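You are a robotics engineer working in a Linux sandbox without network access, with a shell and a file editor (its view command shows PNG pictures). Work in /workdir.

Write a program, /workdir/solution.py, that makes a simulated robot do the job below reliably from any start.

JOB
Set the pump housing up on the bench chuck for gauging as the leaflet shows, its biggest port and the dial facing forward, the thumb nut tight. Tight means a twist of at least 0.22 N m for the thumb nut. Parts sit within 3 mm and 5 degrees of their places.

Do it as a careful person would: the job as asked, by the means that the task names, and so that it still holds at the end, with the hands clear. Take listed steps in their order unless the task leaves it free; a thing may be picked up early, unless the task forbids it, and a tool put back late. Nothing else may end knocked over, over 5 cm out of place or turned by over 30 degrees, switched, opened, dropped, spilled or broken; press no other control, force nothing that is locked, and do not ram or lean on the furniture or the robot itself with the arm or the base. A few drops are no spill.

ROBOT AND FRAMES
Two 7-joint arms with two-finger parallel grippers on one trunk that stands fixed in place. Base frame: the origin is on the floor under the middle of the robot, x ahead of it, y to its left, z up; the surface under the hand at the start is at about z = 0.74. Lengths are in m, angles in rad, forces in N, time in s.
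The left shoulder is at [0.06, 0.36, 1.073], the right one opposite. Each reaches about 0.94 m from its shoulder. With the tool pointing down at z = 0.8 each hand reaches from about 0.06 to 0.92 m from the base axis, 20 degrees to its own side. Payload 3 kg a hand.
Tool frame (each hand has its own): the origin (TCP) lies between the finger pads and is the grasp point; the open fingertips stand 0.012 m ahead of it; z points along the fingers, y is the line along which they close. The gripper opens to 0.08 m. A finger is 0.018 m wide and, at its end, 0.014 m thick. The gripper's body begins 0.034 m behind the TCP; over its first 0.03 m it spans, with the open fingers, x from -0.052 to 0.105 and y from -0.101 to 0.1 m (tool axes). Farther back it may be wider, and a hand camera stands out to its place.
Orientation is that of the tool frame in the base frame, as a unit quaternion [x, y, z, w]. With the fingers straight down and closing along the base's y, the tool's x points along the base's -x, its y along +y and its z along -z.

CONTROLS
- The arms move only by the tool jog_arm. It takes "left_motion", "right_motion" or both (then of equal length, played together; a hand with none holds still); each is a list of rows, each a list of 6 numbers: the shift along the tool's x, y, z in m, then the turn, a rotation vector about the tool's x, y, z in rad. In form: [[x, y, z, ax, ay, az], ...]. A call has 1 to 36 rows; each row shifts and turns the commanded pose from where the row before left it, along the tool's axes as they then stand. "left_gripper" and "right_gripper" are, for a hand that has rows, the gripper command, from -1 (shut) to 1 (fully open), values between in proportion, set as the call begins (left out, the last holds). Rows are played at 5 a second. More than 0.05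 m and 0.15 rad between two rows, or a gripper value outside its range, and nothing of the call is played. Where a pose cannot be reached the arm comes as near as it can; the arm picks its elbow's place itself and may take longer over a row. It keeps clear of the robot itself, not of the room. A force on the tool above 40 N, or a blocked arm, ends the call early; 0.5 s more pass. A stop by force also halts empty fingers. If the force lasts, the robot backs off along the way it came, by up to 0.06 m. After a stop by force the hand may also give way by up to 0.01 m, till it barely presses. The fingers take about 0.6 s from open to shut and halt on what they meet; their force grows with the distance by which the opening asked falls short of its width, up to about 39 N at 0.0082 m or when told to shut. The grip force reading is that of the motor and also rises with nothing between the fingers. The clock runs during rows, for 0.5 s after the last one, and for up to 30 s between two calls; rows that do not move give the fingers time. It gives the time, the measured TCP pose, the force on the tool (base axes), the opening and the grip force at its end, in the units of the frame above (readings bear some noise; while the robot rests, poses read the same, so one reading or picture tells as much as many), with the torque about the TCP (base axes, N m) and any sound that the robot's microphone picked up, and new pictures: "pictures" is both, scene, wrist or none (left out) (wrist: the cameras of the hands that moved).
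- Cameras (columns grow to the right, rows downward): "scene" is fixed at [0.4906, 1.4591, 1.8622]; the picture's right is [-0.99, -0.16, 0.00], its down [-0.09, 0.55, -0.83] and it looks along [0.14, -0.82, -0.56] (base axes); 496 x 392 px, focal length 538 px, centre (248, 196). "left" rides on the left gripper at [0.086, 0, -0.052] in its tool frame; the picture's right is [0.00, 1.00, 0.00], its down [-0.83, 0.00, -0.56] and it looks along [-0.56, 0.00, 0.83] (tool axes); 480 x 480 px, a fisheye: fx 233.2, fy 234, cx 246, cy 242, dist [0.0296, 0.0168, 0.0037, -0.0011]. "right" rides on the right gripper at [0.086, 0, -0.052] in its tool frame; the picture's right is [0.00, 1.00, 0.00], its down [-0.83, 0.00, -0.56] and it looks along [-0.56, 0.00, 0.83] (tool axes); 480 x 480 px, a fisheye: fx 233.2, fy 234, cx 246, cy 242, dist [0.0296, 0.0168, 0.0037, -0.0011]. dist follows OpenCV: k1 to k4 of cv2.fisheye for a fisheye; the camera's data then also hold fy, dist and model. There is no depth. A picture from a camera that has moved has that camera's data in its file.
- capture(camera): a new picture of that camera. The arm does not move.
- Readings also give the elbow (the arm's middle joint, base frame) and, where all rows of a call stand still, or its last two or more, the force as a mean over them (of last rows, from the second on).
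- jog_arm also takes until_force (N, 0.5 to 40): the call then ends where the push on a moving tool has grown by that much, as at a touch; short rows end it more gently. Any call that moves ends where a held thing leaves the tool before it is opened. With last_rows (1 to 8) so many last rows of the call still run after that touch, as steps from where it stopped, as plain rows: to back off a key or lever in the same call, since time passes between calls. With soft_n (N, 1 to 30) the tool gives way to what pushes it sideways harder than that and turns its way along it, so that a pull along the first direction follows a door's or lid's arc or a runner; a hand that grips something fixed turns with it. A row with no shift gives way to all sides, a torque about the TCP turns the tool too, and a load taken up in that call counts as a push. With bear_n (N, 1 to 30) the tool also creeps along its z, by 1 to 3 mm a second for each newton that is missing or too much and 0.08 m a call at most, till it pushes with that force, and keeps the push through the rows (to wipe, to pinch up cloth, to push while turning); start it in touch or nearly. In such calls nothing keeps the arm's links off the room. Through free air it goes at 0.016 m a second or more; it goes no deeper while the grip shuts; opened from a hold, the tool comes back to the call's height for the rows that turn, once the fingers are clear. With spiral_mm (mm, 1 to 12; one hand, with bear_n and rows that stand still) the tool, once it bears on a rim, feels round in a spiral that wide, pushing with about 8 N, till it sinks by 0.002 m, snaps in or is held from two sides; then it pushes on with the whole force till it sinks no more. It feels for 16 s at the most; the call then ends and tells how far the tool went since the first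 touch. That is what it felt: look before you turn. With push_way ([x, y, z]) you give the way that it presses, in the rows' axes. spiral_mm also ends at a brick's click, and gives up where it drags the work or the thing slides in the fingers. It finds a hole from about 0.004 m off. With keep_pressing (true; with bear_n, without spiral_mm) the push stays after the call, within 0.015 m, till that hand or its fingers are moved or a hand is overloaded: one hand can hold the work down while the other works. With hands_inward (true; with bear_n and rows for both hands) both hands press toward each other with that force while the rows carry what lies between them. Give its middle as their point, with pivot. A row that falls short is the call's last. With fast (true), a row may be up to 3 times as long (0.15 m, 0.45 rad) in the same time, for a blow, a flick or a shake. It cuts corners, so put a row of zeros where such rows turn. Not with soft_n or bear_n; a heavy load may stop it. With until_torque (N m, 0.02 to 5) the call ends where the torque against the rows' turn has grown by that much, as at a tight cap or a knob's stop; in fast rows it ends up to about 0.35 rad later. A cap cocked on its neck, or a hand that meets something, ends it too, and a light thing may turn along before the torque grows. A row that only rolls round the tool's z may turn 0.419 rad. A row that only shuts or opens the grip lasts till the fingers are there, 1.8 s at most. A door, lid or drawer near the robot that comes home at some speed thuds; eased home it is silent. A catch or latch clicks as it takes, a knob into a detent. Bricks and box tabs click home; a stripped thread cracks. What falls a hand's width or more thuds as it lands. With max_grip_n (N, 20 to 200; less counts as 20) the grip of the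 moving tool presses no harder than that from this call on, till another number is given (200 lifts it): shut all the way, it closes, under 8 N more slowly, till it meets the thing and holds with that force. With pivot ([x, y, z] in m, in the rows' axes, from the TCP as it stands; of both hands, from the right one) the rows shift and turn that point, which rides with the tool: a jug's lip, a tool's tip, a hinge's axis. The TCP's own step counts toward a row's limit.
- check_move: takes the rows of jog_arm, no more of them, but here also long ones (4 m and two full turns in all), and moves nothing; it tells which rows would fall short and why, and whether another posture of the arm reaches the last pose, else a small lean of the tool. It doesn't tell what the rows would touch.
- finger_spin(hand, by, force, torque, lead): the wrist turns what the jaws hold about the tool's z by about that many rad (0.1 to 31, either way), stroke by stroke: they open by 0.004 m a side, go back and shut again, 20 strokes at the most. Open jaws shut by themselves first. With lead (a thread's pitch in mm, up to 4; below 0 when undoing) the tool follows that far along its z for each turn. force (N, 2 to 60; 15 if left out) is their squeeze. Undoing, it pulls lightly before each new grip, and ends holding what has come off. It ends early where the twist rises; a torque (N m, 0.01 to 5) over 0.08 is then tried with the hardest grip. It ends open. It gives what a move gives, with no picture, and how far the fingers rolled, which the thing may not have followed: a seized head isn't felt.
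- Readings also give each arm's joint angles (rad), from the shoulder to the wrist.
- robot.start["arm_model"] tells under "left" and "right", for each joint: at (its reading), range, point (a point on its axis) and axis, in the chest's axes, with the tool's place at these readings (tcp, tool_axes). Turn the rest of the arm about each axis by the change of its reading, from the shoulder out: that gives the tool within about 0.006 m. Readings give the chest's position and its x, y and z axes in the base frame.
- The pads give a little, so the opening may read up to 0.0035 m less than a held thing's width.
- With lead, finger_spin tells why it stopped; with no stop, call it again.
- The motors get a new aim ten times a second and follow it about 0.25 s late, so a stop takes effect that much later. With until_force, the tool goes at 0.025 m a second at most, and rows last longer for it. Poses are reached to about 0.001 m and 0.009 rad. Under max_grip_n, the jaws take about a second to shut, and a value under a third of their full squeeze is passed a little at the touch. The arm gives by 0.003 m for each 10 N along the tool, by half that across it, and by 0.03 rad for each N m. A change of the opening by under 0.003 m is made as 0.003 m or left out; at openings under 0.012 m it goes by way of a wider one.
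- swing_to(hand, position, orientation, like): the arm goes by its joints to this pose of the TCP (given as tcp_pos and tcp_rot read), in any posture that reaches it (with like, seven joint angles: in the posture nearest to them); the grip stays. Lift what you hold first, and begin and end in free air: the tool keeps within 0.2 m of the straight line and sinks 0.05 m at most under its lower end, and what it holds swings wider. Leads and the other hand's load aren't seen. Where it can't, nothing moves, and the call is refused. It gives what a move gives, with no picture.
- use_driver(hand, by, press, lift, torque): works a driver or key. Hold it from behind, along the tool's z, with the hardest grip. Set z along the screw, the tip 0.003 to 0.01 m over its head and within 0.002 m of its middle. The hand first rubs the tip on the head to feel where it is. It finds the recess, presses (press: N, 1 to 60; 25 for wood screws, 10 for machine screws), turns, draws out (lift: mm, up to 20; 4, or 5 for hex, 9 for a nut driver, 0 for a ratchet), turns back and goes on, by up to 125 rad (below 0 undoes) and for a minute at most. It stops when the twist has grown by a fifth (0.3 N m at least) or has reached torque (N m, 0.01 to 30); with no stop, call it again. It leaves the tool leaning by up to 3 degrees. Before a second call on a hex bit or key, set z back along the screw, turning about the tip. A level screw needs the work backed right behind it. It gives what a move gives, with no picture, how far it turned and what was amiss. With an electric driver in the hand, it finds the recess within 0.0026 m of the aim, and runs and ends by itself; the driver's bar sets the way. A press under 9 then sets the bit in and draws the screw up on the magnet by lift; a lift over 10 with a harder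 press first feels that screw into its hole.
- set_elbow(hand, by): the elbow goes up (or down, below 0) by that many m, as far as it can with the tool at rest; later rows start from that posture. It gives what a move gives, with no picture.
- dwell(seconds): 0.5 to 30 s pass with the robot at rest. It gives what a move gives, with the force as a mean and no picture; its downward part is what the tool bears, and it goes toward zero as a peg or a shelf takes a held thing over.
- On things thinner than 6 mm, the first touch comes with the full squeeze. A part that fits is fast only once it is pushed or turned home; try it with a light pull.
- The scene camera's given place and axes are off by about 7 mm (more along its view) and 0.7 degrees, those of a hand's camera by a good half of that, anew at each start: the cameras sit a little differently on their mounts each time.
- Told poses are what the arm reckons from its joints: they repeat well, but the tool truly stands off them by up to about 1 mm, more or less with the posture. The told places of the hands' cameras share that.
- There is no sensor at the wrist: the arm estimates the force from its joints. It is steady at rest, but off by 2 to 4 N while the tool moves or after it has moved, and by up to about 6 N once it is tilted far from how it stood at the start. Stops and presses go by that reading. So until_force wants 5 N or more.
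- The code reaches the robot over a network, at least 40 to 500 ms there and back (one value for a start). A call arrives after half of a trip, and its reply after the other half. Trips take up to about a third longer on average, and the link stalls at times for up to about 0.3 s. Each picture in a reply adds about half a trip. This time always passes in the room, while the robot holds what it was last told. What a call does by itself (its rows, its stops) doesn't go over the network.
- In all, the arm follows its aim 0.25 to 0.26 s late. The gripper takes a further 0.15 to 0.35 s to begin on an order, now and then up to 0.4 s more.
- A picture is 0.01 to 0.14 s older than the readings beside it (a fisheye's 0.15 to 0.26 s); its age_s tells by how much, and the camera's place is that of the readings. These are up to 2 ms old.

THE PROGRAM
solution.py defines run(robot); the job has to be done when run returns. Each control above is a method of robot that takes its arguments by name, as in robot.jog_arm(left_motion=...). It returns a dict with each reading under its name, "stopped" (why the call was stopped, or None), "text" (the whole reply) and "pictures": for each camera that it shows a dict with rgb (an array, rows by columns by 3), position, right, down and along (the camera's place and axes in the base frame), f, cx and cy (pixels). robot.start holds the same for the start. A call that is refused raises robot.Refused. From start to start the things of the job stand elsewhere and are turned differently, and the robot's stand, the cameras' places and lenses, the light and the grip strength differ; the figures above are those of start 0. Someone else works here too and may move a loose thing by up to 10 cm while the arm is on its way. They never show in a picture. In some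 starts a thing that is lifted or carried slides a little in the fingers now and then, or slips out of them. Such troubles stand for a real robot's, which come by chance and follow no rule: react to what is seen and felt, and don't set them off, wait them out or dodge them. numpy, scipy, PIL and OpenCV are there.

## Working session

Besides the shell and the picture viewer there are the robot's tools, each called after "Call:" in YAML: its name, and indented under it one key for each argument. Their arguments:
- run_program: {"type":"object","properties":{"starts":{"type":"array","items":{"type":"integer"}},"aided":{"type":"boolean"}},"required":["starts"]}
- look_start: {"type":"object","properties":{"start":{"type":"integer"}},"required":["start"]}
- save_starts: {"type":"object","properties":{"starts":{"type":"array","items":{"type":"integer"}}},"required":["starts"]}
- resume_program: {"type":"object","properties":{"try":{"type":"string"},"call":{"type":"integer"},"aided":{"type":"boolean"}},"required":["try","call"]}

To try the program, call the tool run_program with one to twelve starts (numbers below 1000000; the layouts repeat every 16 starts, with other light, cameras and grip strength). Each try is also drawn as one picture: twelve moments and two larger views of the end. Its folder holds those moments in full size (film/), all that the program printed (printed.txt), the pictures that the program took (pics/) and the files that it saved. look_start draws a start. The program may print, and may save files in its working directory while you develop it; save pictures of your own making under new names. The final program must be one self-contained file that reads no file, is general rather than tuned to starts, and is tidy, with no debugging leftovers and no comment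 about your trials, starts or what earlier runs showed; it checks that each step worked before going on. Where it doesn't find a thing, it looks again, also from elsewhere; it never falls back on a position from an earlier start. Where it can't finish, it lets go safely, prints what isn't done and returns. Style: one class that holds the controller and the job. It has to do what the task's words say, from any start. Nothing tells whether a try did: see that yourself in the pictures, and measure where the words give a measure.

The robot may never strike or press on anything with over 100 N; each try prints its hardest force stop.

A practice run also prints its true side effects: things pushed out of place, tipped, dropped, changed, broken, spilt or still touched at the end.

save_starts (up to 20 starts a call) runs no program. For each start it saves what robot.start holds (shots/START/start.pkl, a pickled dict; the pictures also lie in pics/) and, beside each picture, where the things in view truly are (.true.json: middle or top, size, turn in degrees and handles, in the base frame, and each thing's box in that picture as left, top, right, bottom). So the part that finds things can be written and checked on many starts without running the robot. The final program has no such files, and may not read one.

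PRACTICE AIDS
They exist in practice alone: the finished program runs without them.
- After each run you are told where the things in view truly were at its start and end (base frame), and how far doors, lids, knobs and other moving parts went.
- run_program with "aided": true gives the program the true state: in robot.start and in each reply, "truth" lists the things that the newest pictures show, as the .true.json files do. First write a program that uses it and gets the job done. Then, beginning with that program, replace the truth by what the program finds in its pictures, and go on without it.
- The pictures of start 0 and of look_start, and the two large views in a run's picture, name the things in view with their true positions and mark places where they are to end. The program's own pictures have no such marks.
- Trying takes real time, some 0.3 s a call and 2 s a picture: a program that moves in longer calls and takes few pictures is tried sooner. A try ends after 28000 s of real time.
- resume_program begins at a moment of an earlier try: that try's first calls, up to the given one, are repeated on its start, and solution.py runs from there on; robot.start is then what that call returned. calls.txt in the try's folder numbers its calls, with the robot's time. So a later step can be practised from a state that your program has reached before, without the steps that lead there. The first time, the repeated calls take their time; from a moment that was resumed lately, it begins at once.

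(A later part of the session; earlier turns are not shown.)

```bash
cd /workdir; cat src/c_vision.py src/d_grasps.py
```

```text
# ---------------------------------------------------------------- seeing

MOUNT = frame((0.086, 0, -0.052), axes_along(turn(Y * -34.2 * DEGREE) @ Z, -X))
# Log ratios of red and of blue to green, less those of the bench.
HUES = dict(bench=(0, 0), grey=(0.32, 0.19), red=(1.3, -0.05), blue=(-0.4, 0.7), wood=(0.62, -0.25))
ROUGH = ((9, 3.0), (6, 2.0))
FINE = ((4, 1.5), (3, 0.8), (2.5, 0.5), (2, 0.5))
WINDOW = 10


def project(view, points):
    """The pixels of points that are given in the camera's frame."""
    off_axis = np.hypot(points[..., 0], points[..., 1]) + 1e-12
    angle = np.arctan2(off_axis, points[..., 2])
    scale = angle * np.polyval(view.lens, angle ** 2) / off_axis
    return view.middle + view.focal * points[..., :2] * scale[..., None]


def sight_lines(view, pixels):
    """The directions, in the base frame, in which pixels look."""
    flat = (pixels - view.middle) / view.focal
    bent = np.linalg.norm(flat, axis=-1, keepdims=True) + 1e-12
    angle = bent
    for _ in range(8):
        angle = bent / np.polyval(view.lens, angle ** 2)
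    return np.concatenate([np.sin(angle) * flat / bent, np.cos(angle)], -1) @ view.camera[:3, :3].T


def at_height(view, directions, height):
    eye = view.camera[:3, 3]
    return eye + directions * ((height - eye[2]) / np.minimum(directions[..., 2], -1e-3))[..., None]


def in_picture(view, pixels):
    return ((np.linalg.norm(pixels - view.middle, axis=-1) < 1.1 * view.focal[0])
            & (pixels > 5).all(-1) & (pixels < np.array(view.image.shape[1::-1]) - 6).all(-1))


def sample(image, pixels):
    pixels = pixels.astype(np.float32)
    return cv2.remap(image, pixels[..., 0], pixels[..., 1], cv2.INTER_CUBIC, borderMode=cv2.BORDER_REPLICATE)


def tones(image):
    """Per pixel: the log ratios of red and of blue to green, and the log of green."""
    logs = np.log(cv2.GaussianBlur(image, (0, 0), 0.7) + 4)
    return np.dstack([logs[..., 0] - logs[..., 1], logs[..., 2] - logs[..., 1], logs[..., 1]])


def colour_mask(view, colour):
    if not view.masks:
        relative = tones(view.image) - view.bench_tone
        nearest = np.argmin([((relative[..., :2] - hue) ** 2).sum(-1) for hue in HUES.values()], 0)
        view.masks = {name: nearest == index for index, name in enumerate(HUES)}
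        view.masks['black'] = view.masks['grey'] & (relative[..., 2] < -0.2)
    return view.masks[colour]


def edge_places(shape, eye):
    """Where the edge points lie for an eye in the shape's frame, and which of them it sees."""
    places, along, radius = shape.edges[:, :3], shape.edges[:, 3:6], shape.edges[:, 9:]
    toward = eye - places
    toward -= along * (toward * along).sum(-1, keepdims=True)
    share = np.minimum(np.abs(radius) / (np.linalg.norm(toward, axis=-1, keepdims=True) + 1e-9), 0.99)
    toward = unit(toward)
    places = places + np.abs(radius) * share * toward + radius * np.sqrt(1 - share ** 2) * np.cross(along, toward)
    return places, ~screened(shape, places, eye, -0.3 * MM)


def covered(view, points, covers):
    """Which points are hidden by the hand or by the covers, a list of shapes with their poses."""
    hidden = np.zeros(len(points), bool)
    for shape, pose in view.hand_parts + covers:
        back = inverse(pose)
        hidden |= screened(shape, transform(back, points), transform(back, view.camera[:3, 3]), 0.8 * MM)
    return hidden


def find_edges(view, shape, pose, covers, reach):
    """Looks across each visible edge point, up to reach pixels away, for the picture's edge."""
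    relative = inverse(view.camera) @ pose
    places, seen = edge_places(shape, inverse(relative)[:3, 3])
    facing = seen.sum()
    pixels = project(view, transform(relative, places))
    seen &= in_picture(view, pixels)
    seen[seen] = ~covered(view, transform(pose, places[seen]), covers)
    if seen.sum() < 8:
        return None
    places, pixels, edges = places[seen], pixels[seen], shape.edges[seen]
    along, dark = (project(view, transform(relative, places + 1e-4 * edges[:, k:k + 3])) - pixels for k in (3, 6))
    along = unit(along)
    across = along[:, ::-1] * (-1, 1)
    sense = np.sign((dark * across).sum(1).round(9))[:, None]
    steps = np.arange(-reach - 1, reach + 1.01, 0.5)
    strips = [sample(view.image, pixels[:, None] + steps[:, None] * across[:, None] + side * along[:, None])
              for side in (-1, 0, 1)]
    profile = sum(strips) / 3
    slope = profile[:, 2:] - profile[:, :-2]
    brightness = profile.mean((1, 2))[:, None] + 15
    strength = np.sqrt((slope ** 2).mean(2)) / brightness * (slope.sum(2) * sense <= 0)
    skew = np.sqrt(((strips[2] - strips[0])[:, 1:-1] ** 2).mean(2)) / 2 / brightness
    steps = steps[1:-1]
    peaks = (strength[:, 1:-1] >= strength[:, :-2]) & (strength[:, 1:-1] > strength[:, 2:])
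    merit = peaks * strength[:, 1:-1] * np.exp(-(steps[1:-1] / reach) ** 2)
    rows, best = np.arange(len(places)), merit.argmax(1) + 1
    before, peak, after = (strength[rows, best + k] for k in (-1, 0, 1))
    found = merit.max(1) > 0
    offset = found * (steps[best] + 0.25 * (before - after) / np.minimum(before - 2 * peak + after, -1e-9))
    weight = found * np.clip((peak - 0.015) / 0.05, 0, 1) * np.clip(2 - 2.5 * skew[rows, best] / (peak + 1e-9), 0, 1)
    return SimpleNamespace(places=places, across=across, goal=(pixels * across).sum(1) + offset,
                           offset=offset, weight=weight, share=seen.sum() / facing)


def adjust(views, shape, arrange, spread, covers, rounds):
    """Finds the numbers for which the shape's edges best meet those in the pictures.

    arrange(numbers) gives the cameras' poses and the shape's; spread is how far each number
    is expected to be from zero.
    """
    numbers = np.zeros(len(spread))
    stiffness = np.diag((1.2 / np.asarray(spread)) ** 2)
    for reach, tolerance in rounds:
        cameras, pose = arrange(numbers)
        for view, camera in zip(views, cameras):
            view.camera = camera
        matches = [find_edges(view, shape, pose, covers, reach) for view in views]
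        if not any(matches):
            break

        def misses(trial):
            cameras, pose = arrange(trial)
            return np.concatenate([
                (project(view, transform(inverse(camera) @ pose, match.places)) * match.across).sum(1) - match.goal
                for view, camera, match in zip(views, cameras, matches) if match])

        weight = np.concatenate([match.weight for match in matches if match])
        miss = misses(numbers)
        slopes = np.column_stack([(misses(numbers + 1e-6 * one) - miss) / 1e-6 for one in np.eye(len(numbers))])
        step = np.zeros(len(numbers))
        for _ in range(6):
            trust = weight / (1 + ((miss + slopes @ step) / tolerance) ** 2)
            step = -np.linalg.solve(slopes.T @ (slopes * trust[:, None]) + stiffness,
                                    slopes.T @ (trust * miss) + stiffness @ numbers)
        numbers = numbers + step
    return numbers


def fit(views, shape, pose, spread, covers, rounds=FINE, pivot=None):
    """The pose, near the given one, that suits the pictures; spread is in mm and degrees."""
    if pivot is None:
        pivot = frame(transform(pose, shape.centre))
    local = inverse(pivot) @ pose
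    cameras = [view.camera for view in views]
    numbers = adjust(views, shape, lambda step: (cameras, pivot @ twist(step) @ local),
                     np.multiply(spread, (MM, MM, MM, DEGREE, DEGREE, DEGREE)), covers, rounds)
    return pivot @ twist(numbers) @ local


def bare_pixels(view, shape, pose, covers):
    """The pixels of points spread over the shape that nothing hides, and their share of all."""
    points = transform(pose, shape.skin[::1 + len(shape.skin) // 200])
    pixels = project(view, transform(inverse(view.camera), points))
    bare = in_picture(view, pixels) & ~covered(view, points, covers)
    return pixels[bare].round().astype(int), bare.mean()


def apparent_size(view, shape, pose):
    return shape.radius * view.focal[0] / np.linalg.norm(transform(pose, shape.centre) - view.camera[:3, 3])


def exposure(view, shape, pose, covers):
    """From 0 to 1, how well a picture would show the shape at this pose."""
    return bare_pixels(view, shape, pose, covers)[1] * np.tanh(apparent_size(view, shape, pose) / 16)


def likeness(view, shape, pose, covers):
    """From 0 to 1, how well the picture bears out edges and colour of the shape at this pose."""
    match = find_edges(view, shape, pose, covers, 2)
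    if match is None:
        return 0.0
    edges = np.mean(match.weight * np.exp(-0.5 * (match.offset / 0.8) ** 2)) * min(1, match.share / 0.5)
    columns, rows = bare_pixels(view, shape, pose, covers)[0].T
    return edges * min(1, colour_mask(view, shape.colour)[rows, columns].sum() / max(len(rows), 1) / 0.45)


def distinct(shape, entries, count):
    """The best of some scored poses, without those that are much like a better one."""
    chosen = []
    for score, pose in sorted(entries, key=lambda entry: -entry[0])[:20 * count]:
        if all(np.max(np.divide(gap(pose, other), (0.3 * shape.radius, 0.3))) > 1 for _, other in chosen):
            chosen.append((score, pose))
    return chosen[:count]


def edge_layers(view, axes, step, half):
    """A small plain picture round a sight line, as 8 layers of edges by their direction and 16
    more that also tell which side is darker."""
    fine = int(np.ceil(step * view.focal[0] / 1.5))
    size = 2 * half + 1
    ticks = ((np.arange(size * fine) + 0.5) / fine - 0.5 - half) * step
    directions = ticks[None, :, None] * axes[:, 0] + ticks[:, None, None] * axes[:, 1] + axes[:, 2]
    patch = sample(view.image, project(view, directions @ view.camera[:3, :3]))
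    patch = cv2.resize(patch, (size, size), interpolation=cv2.INTER_AREA)
    right, down = (cv2.Sobel(patch, cv2.CV_32F, k, 1 - k) / 8 for k in (1, 0))
    whole = np.sqrt((right ** 2 + down ** 2).mean(2)) + 1e-6
    firm = np.clip((whole / (cv2.blur(patch.mean(2), (7, 7)) + 15) - 0.015) / 0.05, 0, 1)
    firm *= whole / cv2.dilate(whole, np.ones((3, 3)))
    layers = np.zeros((25, size, size), np.float32)
    for k in range(8):
        slope = right * np.float32(np.cos(k * np.pi / 8)) + down * np.float32(np.sin(k * np.pi / 8))
        layers[k] = firm * (np.sqrt((slope ** 2).mean(2)) / whole) ** 8
        layers[k + 8] = layers[k] * (slope.sum(2) < 0)
        layers[k + 16] = layers[k] - layers[k + 8]
    return np.array([(layer + cv2.dilate(layer, np.ones((3, 3)))) / 2 for layer in layers])


def scan(view, shape, stances, seed):
    """Slides each stance, a pose of the shape at its height, over the picture round a point;
    gives the best score of each and where the shape's centre then lies."""
    eye = view.camera[:3, 3]
    axes = axes_along(seed - eye, (0.6, 0.8, 0))
    step = shape.radius / 24 / np.linalg.norm(seed - eye)
    span = 32
    windows = sliding_window_view(edge_layers(view, axes, step, span + WINDOW), (2 * WINDOW + 1,) * 2, (1, 2))
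    rotations = stances[:, :3, :3]
    heights = (rotations @ shape.centre + stances[:, :3, 3])[:, 2]
    origins = at_height(view, np.tile(axes[:, 2], (len(stances), 1)), heights) - rotations @ shape.centre
    places, seen = edge_places(shape, (eye - origins)[:, None] @ rotations)

    def flatten(points):
        local = (points @ rotations.transpose(0, 2, 1) + (origins - eye)[:, None]) @ axes
        return local[..., :2] / np.maximum(local[..., 2:], 1e-3) / step

    pixels = flatten(places)
    along, dark = (flatten(places + 1e-4 * shape.edges[:, k:k + 3]) - pixels for k in (3, 6))
    across = along[..., ::-1] * (-1, 1)
    sense = np.sign((dark * across).sum(-1).round(12))
    layer = np.round(np.arctan2(across[..., 1], across[..., 0]) * 8 / np.pi).astype(int)
    layer = np.where(sense == 0, layer % 8, 8 + (layer + 8 * (sense < 0)) % 16)
    seen &= (np.abs(pixels) < span).all(-1)
    pixels = np.clip(pixels.round().astype(int) + span, 0, 2 * span)
    scores = np.array([windows[k[ok], at[ok, 1], at[ok, 0]].sum(0).ravel() / (ok.sum() + 10)
                       for k, at, ok in zip(layer, pixels, seen)])
    down, right = (np.array(np.divmod(scores.argmax(1), 2 * WINDOW + 1)) - WINDOW) * step
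    return scores.max(1), at_height(view, np.column_stack([right, down, np.ones(len(right))]) @ axes.T, heights)


def search(view, shape, stances, around, within, covers, spread, tries=10):
    """The poses of the shape that the picture suggests near a place, the likeliest first."""
    stances = np.array(stances)
    height = np.median([transform(stance, shape.centre)[2] for stance in stances])
    mask = cv2.erode(colour_mask(view, shape.colour).astype(np.uint8), np.ones((2, 2)))
    pixels = np.argwhere(mask[::2, ::2])[:, ::-1] * 2.0
    points = at_height(view, sight_lines(view, pixels[in_picture(view, pixels)]), height)
    points = points[np.linalg.norm(points[:, :2] - around[:2], axis=1) < within]
    points = points[::1 + len(points) // 6000]
    points = points[~covered(view, points, covers)]
    cell = shape.radius * WINDOW / 15
    cells, counts = np.unique(np.round(points[:, :2] / cell), axis=0, return_counts=True)
    guesses = []

    def best_guesses(seeds, count):
        for seed in seeds:
            scores, centres = scan(view, shape, stances, seed)
            guesses.extend((scores[k], frame(centres[k] - stances[k, :3, :3] @ shape.centre, stances[k, :3, :3]))
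                           for k in np.argsort(-scores)[:12])
        return [pose for _, pose in distinct(shape, guesses, count)]

    leads = best_guesses([np.array([x, y, height]) for x, y in cells[counts > 1] * cell], tries // 2)
    found = []
    for pose in best_guesses([transform(lead, shape.centre) for lead in leads], tries):
        reach = int(np.clip(apparent_size(view, shape, pose) / 8, 4, 16))
        pose = fit([view], shape, pose, spread, covers, ((reach, reach / 3),) * 2 + FINE)
        found.append((likeness(view, shape, pose, covers), pose))
    return distinct(shape, found, tries)


def make_view(picture, tool, opening, mount, bench_tone):
    return SimpleNamespace(
        image=cv2.GaussianBlur(picture['rgb'].astype(np.float32), (0, 0), 0.6), masks={}, tool=tool,
        camera=tool @ mount, focal=np.array([picture['f'], picture['fy']]), bench_tone=bench_tone,
        middle=np.array([picture['cx'], picture['cy']], float), lens=[*picture['dist'][::-1], 1],
        hand_parts=[(GRIPPER, tool), (finger_shape(round(opening / MM)), tool)])


# ---------------------------------------------------------------- ways to hold and to lay the parts

ALL_ROUND = range(-180, 180, 10)
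# For each way that a part can lie, the direction in its own frame that then points up.
UPS = dict(jaw=[Z, X, Y, -Y, (0.3, 0, -0.95)], disc=[Z, X, (0.9, 0, -0.43)], arm=[Z, Y, X], nut=[Z, X, -Z],
           dial=[Z, -X, X, (0, 0.96, 0.29), (0, -0.96, 0.29)], rest=[Z], leaflet=[Z], chuck=[Z],
           housing=[Z, *(polar(1, angle, 0) for angle in range(0, 360, 20)), -Z])
ROUND = ('disc', 'nut')


def lying(kind, up, height, turns):
    """The poses, one for each turn, of a part that lies over the origin with this side up."""
    shape = SHAPES[kind]
    rotation = axes_along(up, Y if abs(up[1]) < 0.5 else X).T
    offset = -(rotation @ shape.centre) * (1, 1, 0) - Z * (shape.skin @ rotation[2]).min()
    if up[2] == 1:
        offset = Z * (REST_TOP + DIAL_OVER_SEAT) * MM * (kind == 'dial')
    return [level(0, 0, height, degrees) @ frame(offset, rotation) for degrees in turns]


def pinches(point, closing, width, leans, backs=(0,), toward=-Z, cost=0.0, room=7):
    """Tool poses, in a part's frame, that close across a point along an axis. The fingers lean
    about that axis, stand back from the point and open by room to each side; all in mm."""
    grasps = []
    for lean in leans:
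        along = turn(closing * lean * DEGREE) @ toward
        for back in backs:
            for side in (1, -1):
                pose = frame((np.array(point) - back * along) * MM, axes_along(along, side * closing))
                grasps.append(SimpleNamespace(pose=pose, width=width, opening=min(80, round(width + 2 * room)),
                                              cost=cost + 0.03 * (back - backs[0])))
    return grasps


def fitting_grasps():
    """The grasps with which parts are put on their seats."""
    grasps = {kind: [] for kind in ('jaw', 'housing', 'disc', 'arm', 'nut', 'dial')}
    for x, cost in ((5, 0), (-6, 0.4), (15, 0.4)):
        for room, extra in ((7, 0), (3.5, 0.3)):
            grasps['jaw'] += pinches((x, 0, 11), Y, 20.6, ALL_ROUND, (3.5, 6.5), cost=cost + extra, room=room)
    for angle, cost in ((45, 0), (55, 0.05), (-35, 0), (-45, 0.05), (-10, 0.1), (125, 0.2)):
        grasps['housing'] += pinches(polar(42, angle, 78), polar(1, angle, 0), 11.5, range(-20, 21, 10),
                                     cost=cost, room=5.5)
    for angle in range(0, 180, 15):
        across = polar(1, angle, 0)
        grasps['disc'] += pinches(Z * 60, across, 23.1, range(-40, 41, 10))
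        grasps['nut'] += pinches(Z * 21, across, 33, (0,))
    for x, cost in ((35, 0), (50, 0.2), (22, 0.2), (70, 0.5), (90, 0.8)):
        grasps['arm'] += pinches((x, 0, 11), Y, 25.8, range(-30, 31, 10), (3.5, 6.5), cost=cost)
    for tilt in (0, -15, 15, -30, 30):
        roll = turn(X * tilt * DEGREE)
        grasps['dial'] += pinches((0, 0, 0), roll @ Y, 56, range(-70, 71, 10), (-1, 5), roll @ -Z, abs(tilt) / 60)
    grasps['dial'] += pinches((0, 0, 0), X, 23, range(-70, 71, 10), (3,), cost=0.8)
    return grasps


def turning_grasps():
    """Further grasps, with which parts are only turned over or moved to a free place."""
    grasps = {kind: [] for kind in GRASPS}
    for x in (-6, 6):
        grasps['jaw'] += pinches((x, 0, 8), Z, JAW_TOP, ALL_ROUND, (3, 6), toward=X, room=5)
    grasps['jaw'] += pinches((6.9, 0, 9), X, 49.8, ALL_ROUND, (4, 7), cost=0.3, room=6)
    for angle in (45, 55, -35, -45, -10, 125, 90, -95):
        grasps['housing'] += pinches(polar(42, angle, 79), polar(1, angle, 0), 11.5, range(-60, 61, 10), room=5.5)
    for angle in (-85, -70, -55, 30, 47, 64, 150, 167, 184):
        grasps['housing'] += pinches(polar(32.5, angle, 9), polar(1, angle, 0), 28, range(-60, 61, 10), toward=Z)
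    for angle in range(0, 180, 15):
        across = polar(1, angle, 0)
        grasps['disc'] += pinches(Z * 58, across, 23.1, range(-90, 91, 10), (0, 4))
        grasps['nut'] += pinches(Z * 20.5, across, 33, ALL_ROUND, (0, 4))
    for x in (0, 48, 96):
        grasps['arm'] += pinches((x, 0, 7), Y, 25.8, ALL_ROUND, (3, 7.5))
        grasps['arm'] += pinches((x, 0, 7), Z, ARM_TOP, ALL_ROUND, (3,), toward=X)
    return grasps


GRASPS = fitting_grasps()
TURNING_GRASPS = turning_grasps()
```

```bash
cd /workdir; sed -n 1,440p src/e_job.py
```

```text
# ---------------------------------------------------------------- the robot and its job

HANDS = ('left', 'right')
NAMES = dict(chuck='chuck', leaflet='leaflet', rest='gauge rest', jaw='top jaw', housing='pump housing',
             disc='setting disc', arm='gauge arm', nut='thumb nut', dial='dial gauge')
ORDER = ('jaw', 'jaw', 'jaw', 'housing', 'disc', 'arm', 'nut', 'dial')
CARRIER = dict(jaw='chuck', housing='chuck', disc='housing', arm='chuck', nut='chuck', dial='arm')
# How far, in mm, each part travels from first meeting its seat till it is home.
ENTRY = dict(jaw=10, housing=12, disc=54, arm=29, nut=15, dial=45)
# Expected errors, in mm and degrees: of a thing that stands flat, lies anyhow or is well known,
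# and, in the tool's axes, of one that is held as it was gripped or has slid.
FLAT = (10, 10, 1, 0.3, 0.3, 10)
FREE = (6, 6, 6, 8, 8, 8)
KNOWN = (1.5, 1.5, 1.5, 0.5, 0.5, 0.5)
GRIPPED = (0.3, 0.5, 3, 1, 4, 1)
SLID = (4, 1, 4, 3, 8, 3)
# Likenesses under which a thing is not there and over which it is.
ABSENT, PRESENT = 0.3, 0.45
NUT_TORQUES = (0.35, 0.35, 0.35, 0.35, 0.3, 0.27)
BENCH_HEIGHT = 0.74
OVER_PARTS = 0.145
STILL = [0.0] * 6


def require(condition, trouble):
    if not condition:
        raise RuntimeError(trouble)


class GaugingSetUp:
    """Drives the two arms, one at a time, through the steps of the leaflet."""

    def __init__(self, robot):
        self.robot = robot
        self.state = robot.start
        self.shoulder, self.roll_range = {}, {}
        for hand in HANDS:
            model = robot.start['arm_model'][hand]
            self.shoulder[hand] = np.add(robot.start['chest position'], model['point'][0])
            sense = np.sign(np.dot(model['axis'][6], model['tool_axes'][2]))
            self.roll_range[hand] = np.sort(sense * np.array(model['range'][6]))
        self.mount = dict.fromkeys(HANDS, MOUNT)
        self.bench_tone = {}
        self.datum = {}
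        self.bench = BENCH_HEIGHT
        self.things = [SimpleNamespace(kind=kind, name=NAMES[kind], shape=SHAPES[kind], pose=None, found=False,
                                       fallen=False, seated=False)
                       for kind in ('chuck', 'leaflet', 'housing', 'disc', 'arm', 'dial', 'rest',
                                    'jaw', 'jaw', 'jaw', 'nut')]
        self.spots = []
        self.views = []
        self.shunned = []
        self.hand = 'left'
        self.load = None
        self.hold = None
        self.nut_tight = False

    # ------------------------------------------------------------ the scene as known

    def every(self, kind):
        return [thing for thing in self.things if thing.kind == kind]

    def the(self, kind):
        return self.every(kind)[0]

    def covers(self, but=None):
        return [(thing.shape, thing.pose) for thing in self.things if thing.found and thing is not but]

    def room(self, points, obstacles):
        """How far the points are from the bench and from the obstacles."""
        least = points[:, 2].min() - self.bench
        for shape, pose in obstacles:
            local = transform(inverse(pose), points)
            near = local[np.linalg.norm(local - shape.centre, axis=1) < shape.radius + 0.04]
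            if len(near):
                least = min(least, distance_to(shape, near).min())
        return least

    def seats(self, kind):
        """The poses at which a part of this kind may end."""
        chuck = self.the('chuck').pose
        turns = range(0, 360, 15)
        if kind == 'jaw':
            seats = [chuck @ level(*polar(JAW_SEAT, slot, CHUCK_TOP) * MM, slot + 180) for slot in SLOTS]
            return [seat for seat in seats
                    if not any(jaw.seated and gap(jaw.pose, seat)[0] < 0.01 for jaw in self.every('jaw'))]
        if kind == 'housing':
            return [chuck @ level(0, 0, (CHUCK_TOP + JAW_TOP) * MM)]
        if kind == 'disc':
            return [self.the('housing').pose @ level(0, 0, HOUSING_FLOOR * MM, degrees) for degrees in turns]
        if kind == 'arm':
            return [chuck @ level(0, POST_Y * MM, POST_SHOULDER * MM, 90)]
        if kind == 'nut':
            return [chuck @ level(0, POST_Y * MM, (POST_SHOULDER + ARM_TOP) * MM, degrees) for degrees in turns]
        hole = transform(self.the('arm').pose, np.array([ARM_REACH, 0, ARM_TOP + DIAL_OVER_SEAT]) * MM)
        return [frame(hole, chuck[:3, :3])]

    def misfit(self, thing, seats):
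        """The nearest seat, the part's offset from it in mm, and its angle to it in degrees."""
        seat = min(seats, key=lambda seat: np.dot(gap(seat, thing.pose), (1, 0.01)))
        tilt = np.linalg.norm(swing(seat[:3, 2], thing.pose[:3, 2]))
        angle = tilt if thing.kind in ROUND else gap(seat, thing.pose)[1]
        return seat, (thing.pose - seat)[:3, 3] / MM, angle / DEGREE

    def next_kind(self):
        return next((kind for kind in ORDER if not all(thing.seated for thing in self.every(kind))), None)

    def judge(self, thing):
        """Notes whether a part whose turn has come sits on its seat."""
        if thing.kind == self.next_kind():
            seat, offset, angle = self.misfit(thing, self.seats(thing.kind))
            free_to_turn = thing.kind in ('housing', 'dial')
            thing.seated = (np.linalg.norm(offset) < 3.5 and angle < (2.5 if free_to_turn else 6)
                            and (thing.kind != 'nut' or self.nut_tight))
            log('  judge', thing.kind, thing.seated, off(thing.pose, seat), versus(self, thing.kind, thing.pose))  # DEV
            if thing.seated and not free_to_turn:
                thing.pose = seat

    def on_thread(self, thing):
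        if thing.kind != 'nut':
            return False
        _, offset, angle = self.misfit(thing, self.seats('nut'))
        return np.linalg.norm(offset[:2]) < 3 and abs(offset[2]) < NUT_THREAD + 2 and angle < 6

    def stands_flat(self, thing):
        standing = lying(thing.kind, Z, self.bench, [0])[0]
        return thing.pose[2, 2] > np.cos(3 * DEGREE) and abs(thing.pose[2, 3] - standing[2, 3]) < 0.003

    def lose(self, thing, fallen):
        log('  LOST', thing.kind, 'fallen', fallen)  # DEV
        thing.found = False
        thing.fallen = thing.fallen or fallen
        self.views = [] if fallen else self.views[-1:]

    # ------------------------------------------------------------ what the arms can reach

    def posture(self, hand, tool):
        """How the arm stands, elbow up, for a tool pose, and how much reach and roll it has left."""
        upper, lower, along = 0.3266, 0.3928, tool[:3, 2]
        flange = tool[:3, 3] - 0.207 * along
        forearm = unit(flange - self.shoulder[hand])
        for _ in range(3):
            outward = unit(forearm - along * (forearm @ along))
            wrist = flange - 0.088 * outward
            span = np.linalg.norm(wrist - self.shoulder[hand])
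            toward = (wrist - self.shoulder[hand]) / span
            bend = 0.21 + np.arccos(min(1, (span ** 2 + lower ** 2 - upper ** 2) / (2 * span * lower)))
            forearm = toward * np.cos(bend) + unit(toward * toward[2] - Z) * np.sin(bend)
        low, high = self.roll_range[hand]
        middle = (low + high) / 2
        roll = (np.arctan2(outward @ tool[:3, 1], -outward @ tool[:3, 0]) - middle + np.pi) % (2 * np.pi) - np.pi
        return SimpleNamespace(wrist=wrist, forearm=forearm, toward=toward, roll=roll + middle,
                               spare_reach=upper + lower - span, spare_roll=(high - low) / 2 - abs(roll),
                               bend=np.arccos(np.clip(forearm @ along, -1, 1)))

    def strain(self, hand, tool):
        """What a pose costs for being near the arm's limits, or like one that went wrong."""
        posture = self.posture(hand, tool)
        if posture.spare_reach < 0.008 or posture.spare_roll < 0.04 or posture.bend < 0.15:
            return np.inf
        failures = sum(hand == other and np.max(np.divide(gap(tool, pose), (0.08, 0.3))) < 1
                       for other, pose in self.shunned)
        return (max(0, 0.03 - posture.spare_reach) * 30 + max(0, 0.3 - posture.spare_roll) * 2
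                + max(0, 0.5 - posture.bend) * 2 + 0.5 * failures)

    def hand_room(self, hand, tool, obstacles):
        posture = self.posture(hand, tool)
        forearm = posture.wrist - np.outer(np.arange(5) * 0.04, posture.forearm)
        arm_room = min((distance_to(shape, transform(inverse(pose), forearm)).min() for shape, pose in obstacles),
                       default=1)
        return min(self.room(transform(tool, np.vstack([GRIPPER.skin, WRIST.skin])), obstacles), arm_room - 0.075)

    def finger_room(self, tool, opening, obstacles):
        return self.room(transform(tool, finger_shape(round(opening)).skin), obstacles)

    def leeway(self, tool):
        """How far the hand, with what it holds, is from everything else at a pose."""
        obstacles = self.covers(self.load)
        least = min(self.hand_room(self.hand, tool, obstacles), self.finger_room(tool, self.opening(), obstacles))
        if self.load:
            least = min(least, self.room(transform(tool @ self.hold.grip, self.load.shape.skin), obstacles))
        return least

    def drawn_in(self, tool):
        """The pose, moved toward the shoulder if the arm would fall short of it."""
        posture = self.posture(self.hand, tool)
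        return shifted(tool, -1.1 * max(0, 0.008 - posture.spare_reach) * unit(posture.toward * (1, 1, 0)))

    def stride(self, start, end, step):
        """Poses from start to end that roll the way round which the wrist allows."""
        tilt = swing(start[:3, 2], end[:3, 2])
        roll = turn_vector((turn(tilt) @ start[:3, :3]).T @ end[:3, :3])[2]
        if abs(roll) > 0.35:
            allowed = self.posture(self.hand, end).roll - self.posture(self.hand, start).roll
            roll += 2 * np.pi * round((allowed - roll) / (2 * np.pi))
        shift = end[:3, 3] - start[:3, 3]
        angle = np.hypot(np.linalg.norm(tilt), roll)
        count = int(max(np.linalg.norm(shift) / step, angle / min(0.13, 5 * step))) + 1
        return [frame(start[:3, 3] + share * shift, turn(share * tilt) @ start[:3, :3] @ turn(share * roll * Z))
                for share in np.arange(1, count + 1) / count]

    def route(self, goal):
        """The lowest clear way to a pose, or None. An empty hand crosses above all loose parts."""
        start = self.tool()
        ends = [(self.leeway(end), end) for end in (start, goal)]
        low, top = sorted((start[2, 3], goal[2, 3]))
        floor = 0 if self.load or np.linalg.norm((goal - start)[:2, 3]) < 0.03 else self.bench + OVER_PARTS

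        def margin(pose):
            return min(0.015, *(room - 0.001 + 0.2 * np.linalg.norm((pose - end)[:2, 3]) + 0.02 * gap(pose, end)[1]
                                for room, end in ends))

        heights = list(max(top, floor) + np.arange(0, 0.36, 0.02))
        for height in [None] * int(low > floor - 0.005) + heights:
            corners = [start, goal]
            if height is not None:
                corners[1:1] = [self.drawn_in(shifted(pose, Z * (height - pose[2, 3]))) for pose in corners]
            poses = []
            for before, after in zip(corners, corners[1:]):
                step = 0.015 if after is goal and height is not None else 0.025
                leg = [self.drawn_in(pose) for pose in self.stride(before, after, step)]
                poses += leg + leg[-1:]
            if all(self.leeway(pose) >= margin(pose) for pose in poses):
                return poses
        return None

    # ------------------------------------------------------------ moving

    def tool(self, hand=None):
        hand = hand or self.hand
        return frame(self.state[hand + '_tcp_pos'], Rotation.from_quat(self.state[hand + '_tcp_rot']).as_matrix())

    def opening(self, hand=None):
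        return self.state[(hand or self.hand) + '_width'] / MM

    def note(self, reply):
        """Takes in a reply, and with it where a held part is or that it is gone."""
        self.state = reply
        if reply['stopped'] and 'as much as was asked' not in reply['stopped']: log('   stopped:', reply['stopped'][:100])  # DEV
        thing = self.load
        if thing:
            thing.pose = self.tool() @ self.hold.grip
            if self.opening() < 0.5 * self.hold.width or reply[self.hand + '_grip_force'] < 3:
                self.load = None
                self.lose(thing, fallen=True)
                self.state = self.robot.dwell(seconds=2)
                raise RuntimeError(f'the {thing.name} slipped out of the fingers')

    def jog(self, rows, opening=None, **options):
        """Plays rows; tells whether nothing stopped the arm."""
        if opening is not None:
            options[self.hand + '_gripper'] = float(np.clip(opening / 40 - 1, -1, 1))
        for first in range(0, len(rows), 36):
            self.note(self.robot.jog_arm(**{self.hand + '_motion': rows[first:first + 36]}, **options))
            if self.state['stopped']:
                break
        return not self.state['stopped']

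    def follow(self, poses, **options):
        steps = [inverse(before) @ after for before, after in zip([self.tool()] + poses, poses)]
        return self.jog([[*map(float, step[:3, 3]), *map(float, turn_vector(step))] for step in steps], **options)

    def glide(self, goal, **options):
        """Moves slowly and straight to a pose."""
        return self.follow(self.stride(self.tool(), goal, 0.012), **options)

    def set_opening(self, opening):
        if abs(opening - self.opening()) > 2:
            self.jog([STILL] * 4, opening)

    def travel(self, goal):
        """Goes to a pose by a clear way; tells whether the hand got there."""
        poses = self.route(goal)
        if poses is not None and self.follow(poses):
            distance, angle = gap(self.tool(), goal)
            if distance < 0.006 and angle < 0.04:
                return True
        log('   travel failed', poses is not None, show(goal, True), show(self.tool(), True), self.state[self.hand + '_joint angles'])  # DEV
        self.shunned.append((self.hand, goal))
        return False

    def park(self):
        """Takes the hand out of the other's way, and the arm back to an easy posture."""
        side = np.sign(self.shoulder[self.hand][1])
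        home = frame((0.48, side * 0.4, self.bench + 0.36), axes_along(-Z, Y))
        if gap(self.tool(), home)[0] > 0.01 and not self.travel(home):
            self.glide(shifted(self.tool(), Z * max(0, home[2, 3] - self.tool()[2, 3])), until_force=15)
            self.note(self.robot.swing_to(hand=self.hand, position=home[:3, 3].tolist(), orientation=[0, 1, 0, 0],
                                          like=list(self.robot.start[self.hand + '_joint angles'])))

    def use(self, hand):
        if hand != self.hand:
            self.park()
            self.hand = hand
        self.the('chuck').pose = self.datum.get(hand, self.the('chuck').pose)

    def hand_for(self, place):
        """The hand on whose side of the chuck a place lies; near the middle, the one at work."""
        across = place[1] - self.the('chuck').pose[1, 3]
        return self.hand if abs(across) < 0.1 else HANDS[int(across < 0)]

    # ------------------------------------------------------------ looking

    def view_of(self, hand, picture):
        return make_view(picture, self.tool(hand), self.opening(hand), self.mount[hand], self.bench_tone.get(hand))

    def look(self):
        view = self.view_of(self.hand, self.robot.capture(camera=self.hand)['pictures'][self.hand])
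        self.views = self.views[-15:] + [view]
        note_view(self, self.hand, view)  # DEV
        return view

    def look_at(self, target, distance, heading, lean):
        """A picture of a place, or None. The camera stands in the direction heading from the fingers,
        counted from the robot round the hand's own side; the tool leans to look more steeply."""
        side = np.sign(self.shoulder[self.hand][1])
        rotation = turn(Z * -side * heading * DEGREE) @ axes_along(-Z, Y) @ turn(Y * lean * DEGREE)
        camera = rotation @ self.mount[self.hand][:3]
        self.set_opening(80)
        for extra in np.arange(0, 0.2, 0.02):
            tool = frame(target - camera[:, 2] * (distance + extra) - camera[:, 3], rotation)
            tool = shifted(self.drawn_in(self.drawn_in(shifted(tool, X * 0.02))), X * -0.02)
            if (tool[2, 3] > self.bench + OVER_PARTS and self.strain(self.hand, tool) < np.inf
                    and self.leeway(tool) > 0.02):
                return self.look() if self.travel(tool) else None
        return None

    def weigh(self, thing, pose, spread):
        """Fits a pose to the latest pictures that show it best; scores it by the two likeliest."""
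        shape, covers = thing.shape, self.covers(thing)
        views = sorted(self.views[::-1], key=lambda view: -exposure(view, shape, pose, covers))[:3]
        pose = fit(views, shape, pose, spread, covers, ROUGH + FINE)
        scores = [likeness(view, shape, fit([view], shape, pose, KNOWN, covers), covers) for view in views]
        second, best = sorted([0, 0] + scores)[-2:]
        return SimpleNamespace(pose=pose, best=best, score=np.sqrt(best * second))

    def suggest(self, thing, view, around, within):
        """Scored poses of a thing in a picture: standing on the bench or, after a fall, lying
        anyhow on the bench or on the chuck."""
        chuck = self.the('chuck').pose
        decks = [(0, around, within)]
        if thing.fallen and np.linalg.norm((around - chuck[:3, 3])[:2]) < within + 0.1:
            top = CHUCK_TOP + (JAW_TOP + HOUSING_TOP) * self.the('housing').seated
            decks += [(PLATE_TOP, transform(chuck, Y * -0.02), 0.13), (top, chuck[:3, 3], 0.06)]
        found = []
        for height, centre, reach in decks:
            stances = []
            for up in UPS[thing.kind][:None if thing.fallen else 1]:
                turns = [0] if thing.kind in ROUND and abs(up[2]) == 1 else range(0, 360, 6)
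                stances += lying(thing.kind, up, self.bench + height * MM, turns)
            found += search(view, thing.shape, stances, centre, reach, self.covers(thing),
                            FREE if thing.fallen else FLAT)
        return found

    def best_lead(self, thing, suggestions):
        """The suggested pose that the latest pictures together bear out best, or None."""
        leads = [self.weigh(thing, pose, FREE if thing.fallen else FLAT)
                 for _, pose in distinct(thing.shape, suggestions, 5)]
        if thing.kind in GRASPS:
            leads = [lead for lead in leads if self.room(transform(lead.pose, thing.shape.skin), []) > -0.008]
        log('   leads', thing.kind, ' '.join('%.2f/%.2f' % (lead.score, lead.best) for lead in leads))  # DEV
        return max(leads, key=lambda lead: lead.score + 0.5 * lead.best, default=None)

    def accept(self, thing, lead):
        if lead and lead.score > PRESENT:
            thing.pose, thing.found = lead.pose, True
            log('  found', thing.kind, round(lead.score, 2), show(lead.pose), versus(self, thing.kind, lead.pose))  # DEV
            self.judge(thing)
        return thing.found

    def review(self, view, but=None):
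        """Follows the loose things near the hand, and notes those that are no longer there."""
        for thing in self.things[1:]:
            if thing.found and not thing.seated and thing is not but and thing is not self.load:
                covers = self.covers(thing)
                near = np.linalg.norm((thing.pose - view.tool)[:2, 3]) < 0.2 + thing.shape.radius
                if near and exposure(view, thing.shape, thing.pose, covers) > 0.6:
                    pose = fit([view], thing.shape, thing.pose, FLAT if self.stands_flat(thing) else KNOWN,
                               covers, ROUGH + FINE)
                    score = likeness(view, thing.shape, pose, covers)
                    note_fit(view, thing, score)  # DEV
                    if score < 0.7 * ABSENT:
                        self.lose(thing, fallen=False)
                    elif score > PRESENT and gap(pose, thing.pose)[0] > 0.004:
                        thing.pose = pose

    def locate(self, thing):
        """Looks from place to place till two pictures agree on where a thing is."""
        chuck = self.the('chuck').pose[:3, 3]
        last = None if thing.pose is None else np.array([*thing.pose[:2, 3], self.bench])
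        tour = [(chuck + (x, y, 0), heading) for x, y, heading in (
            (-0.12, 0, 0), (-0.04, 0.22, -70), (-0.04, 0.4, 70), (-0.04, -0.22, -70), (-0.04, -0.4, 70),
            (0.1, 0, 160), (-0.1, 0.55, 0), (-0.1, -0.55, 0))]
        if last is not None:
            tour = [(last, 70), (last, -80)] + sorted(tour, key=lambda stop: np.linalg.norm(stop[0] - last))
        for thing.fallen in sorted({thing.fallen, True}) if thing.kind in GRASPS else [False]:
            for place, heading in tour if thing.kind in GRASPS else tour[:2]:
                self.use(self.hand_for(place))
                view = self.look_at(place, 0.3, heading, 20)
                if view is None:
                    continue
                self.review(view)
                lead = self.best_lead(thing, self.suggest(thing, view, place, 0.35))
                if lead and lead.best > ABSENT:
                    centre = transform(lead.pose, thing.shape.centre)
                    self.use(self.hand_for(centre))
                    for turned in (-90, 30) if thing.fallen or lead.score < PRESENT else ():
                        view = self.look_at(centre, 0.16 + thing.shape.radius, (heading + turned + 130) % 260 - 130, 5)
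                        near = self.suggest(thing, view, centre, 0.05) if view else []
                        lead = self.best_lead(thing, near + [(1, lead.pose)]) or lead
                        if lead.best < PRESENT or lead.score > PRESENT + 0.15:
                            break
                if self.accept(thing, lead):
                    return True
        return False

    def locate_missing(self):
        for thing in self.things:
            if not thing.found and (thing.kind in GRASPS or thing.pose is not None) and not self.locate(thing):
                thing.pose = None

    # ------------------------------------------------------------ getting to know the bench

    def learn_bench_tone(self):
        area = np.stack(np.meshgrid(np.linspace(0.55, 0.9, 40), np.linspace(-0.45, 0.45, 60), self.bench), -1)
        for hand in HANDS:
            view = self.view_of(hand, self.robot.start['pictures'][hand])
            pixels = project(view, transform(inverse(view.camera), area.reshape(-1, 3)))
            columns, rows = pixels[in_picture(view, pixels)].astype(int).T
            self.bench_tone[hand] = np.median(tones(view.image)[rows, columns], 0)

    def find_fixtures(self, views):
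        """Finds the chuck and the leaflet roughly, before the cameras are calibrated."""
        for kind, turns, ahead, spread in (('chuck', range(0, 360, 6), 0.75, (10, 10, 8, 1, 1, 10)),
                                           ('leaflet', range(-48, 49, 4), 1.05, FLAT)):
            thing = self.the(kind)
            shape, covers = thing.shape, self.covers(thing)
            found = [entry for view in views for entry in
                     search(view, shape, lying(kind, Z, self.bench, turns), X * ahead, 0.45, covers, spread)]
            agreed = [(np.mean([likeness(view, shape, fit([view], shape, pose, FREE, covers, ROUGH + FINE), covers)
```

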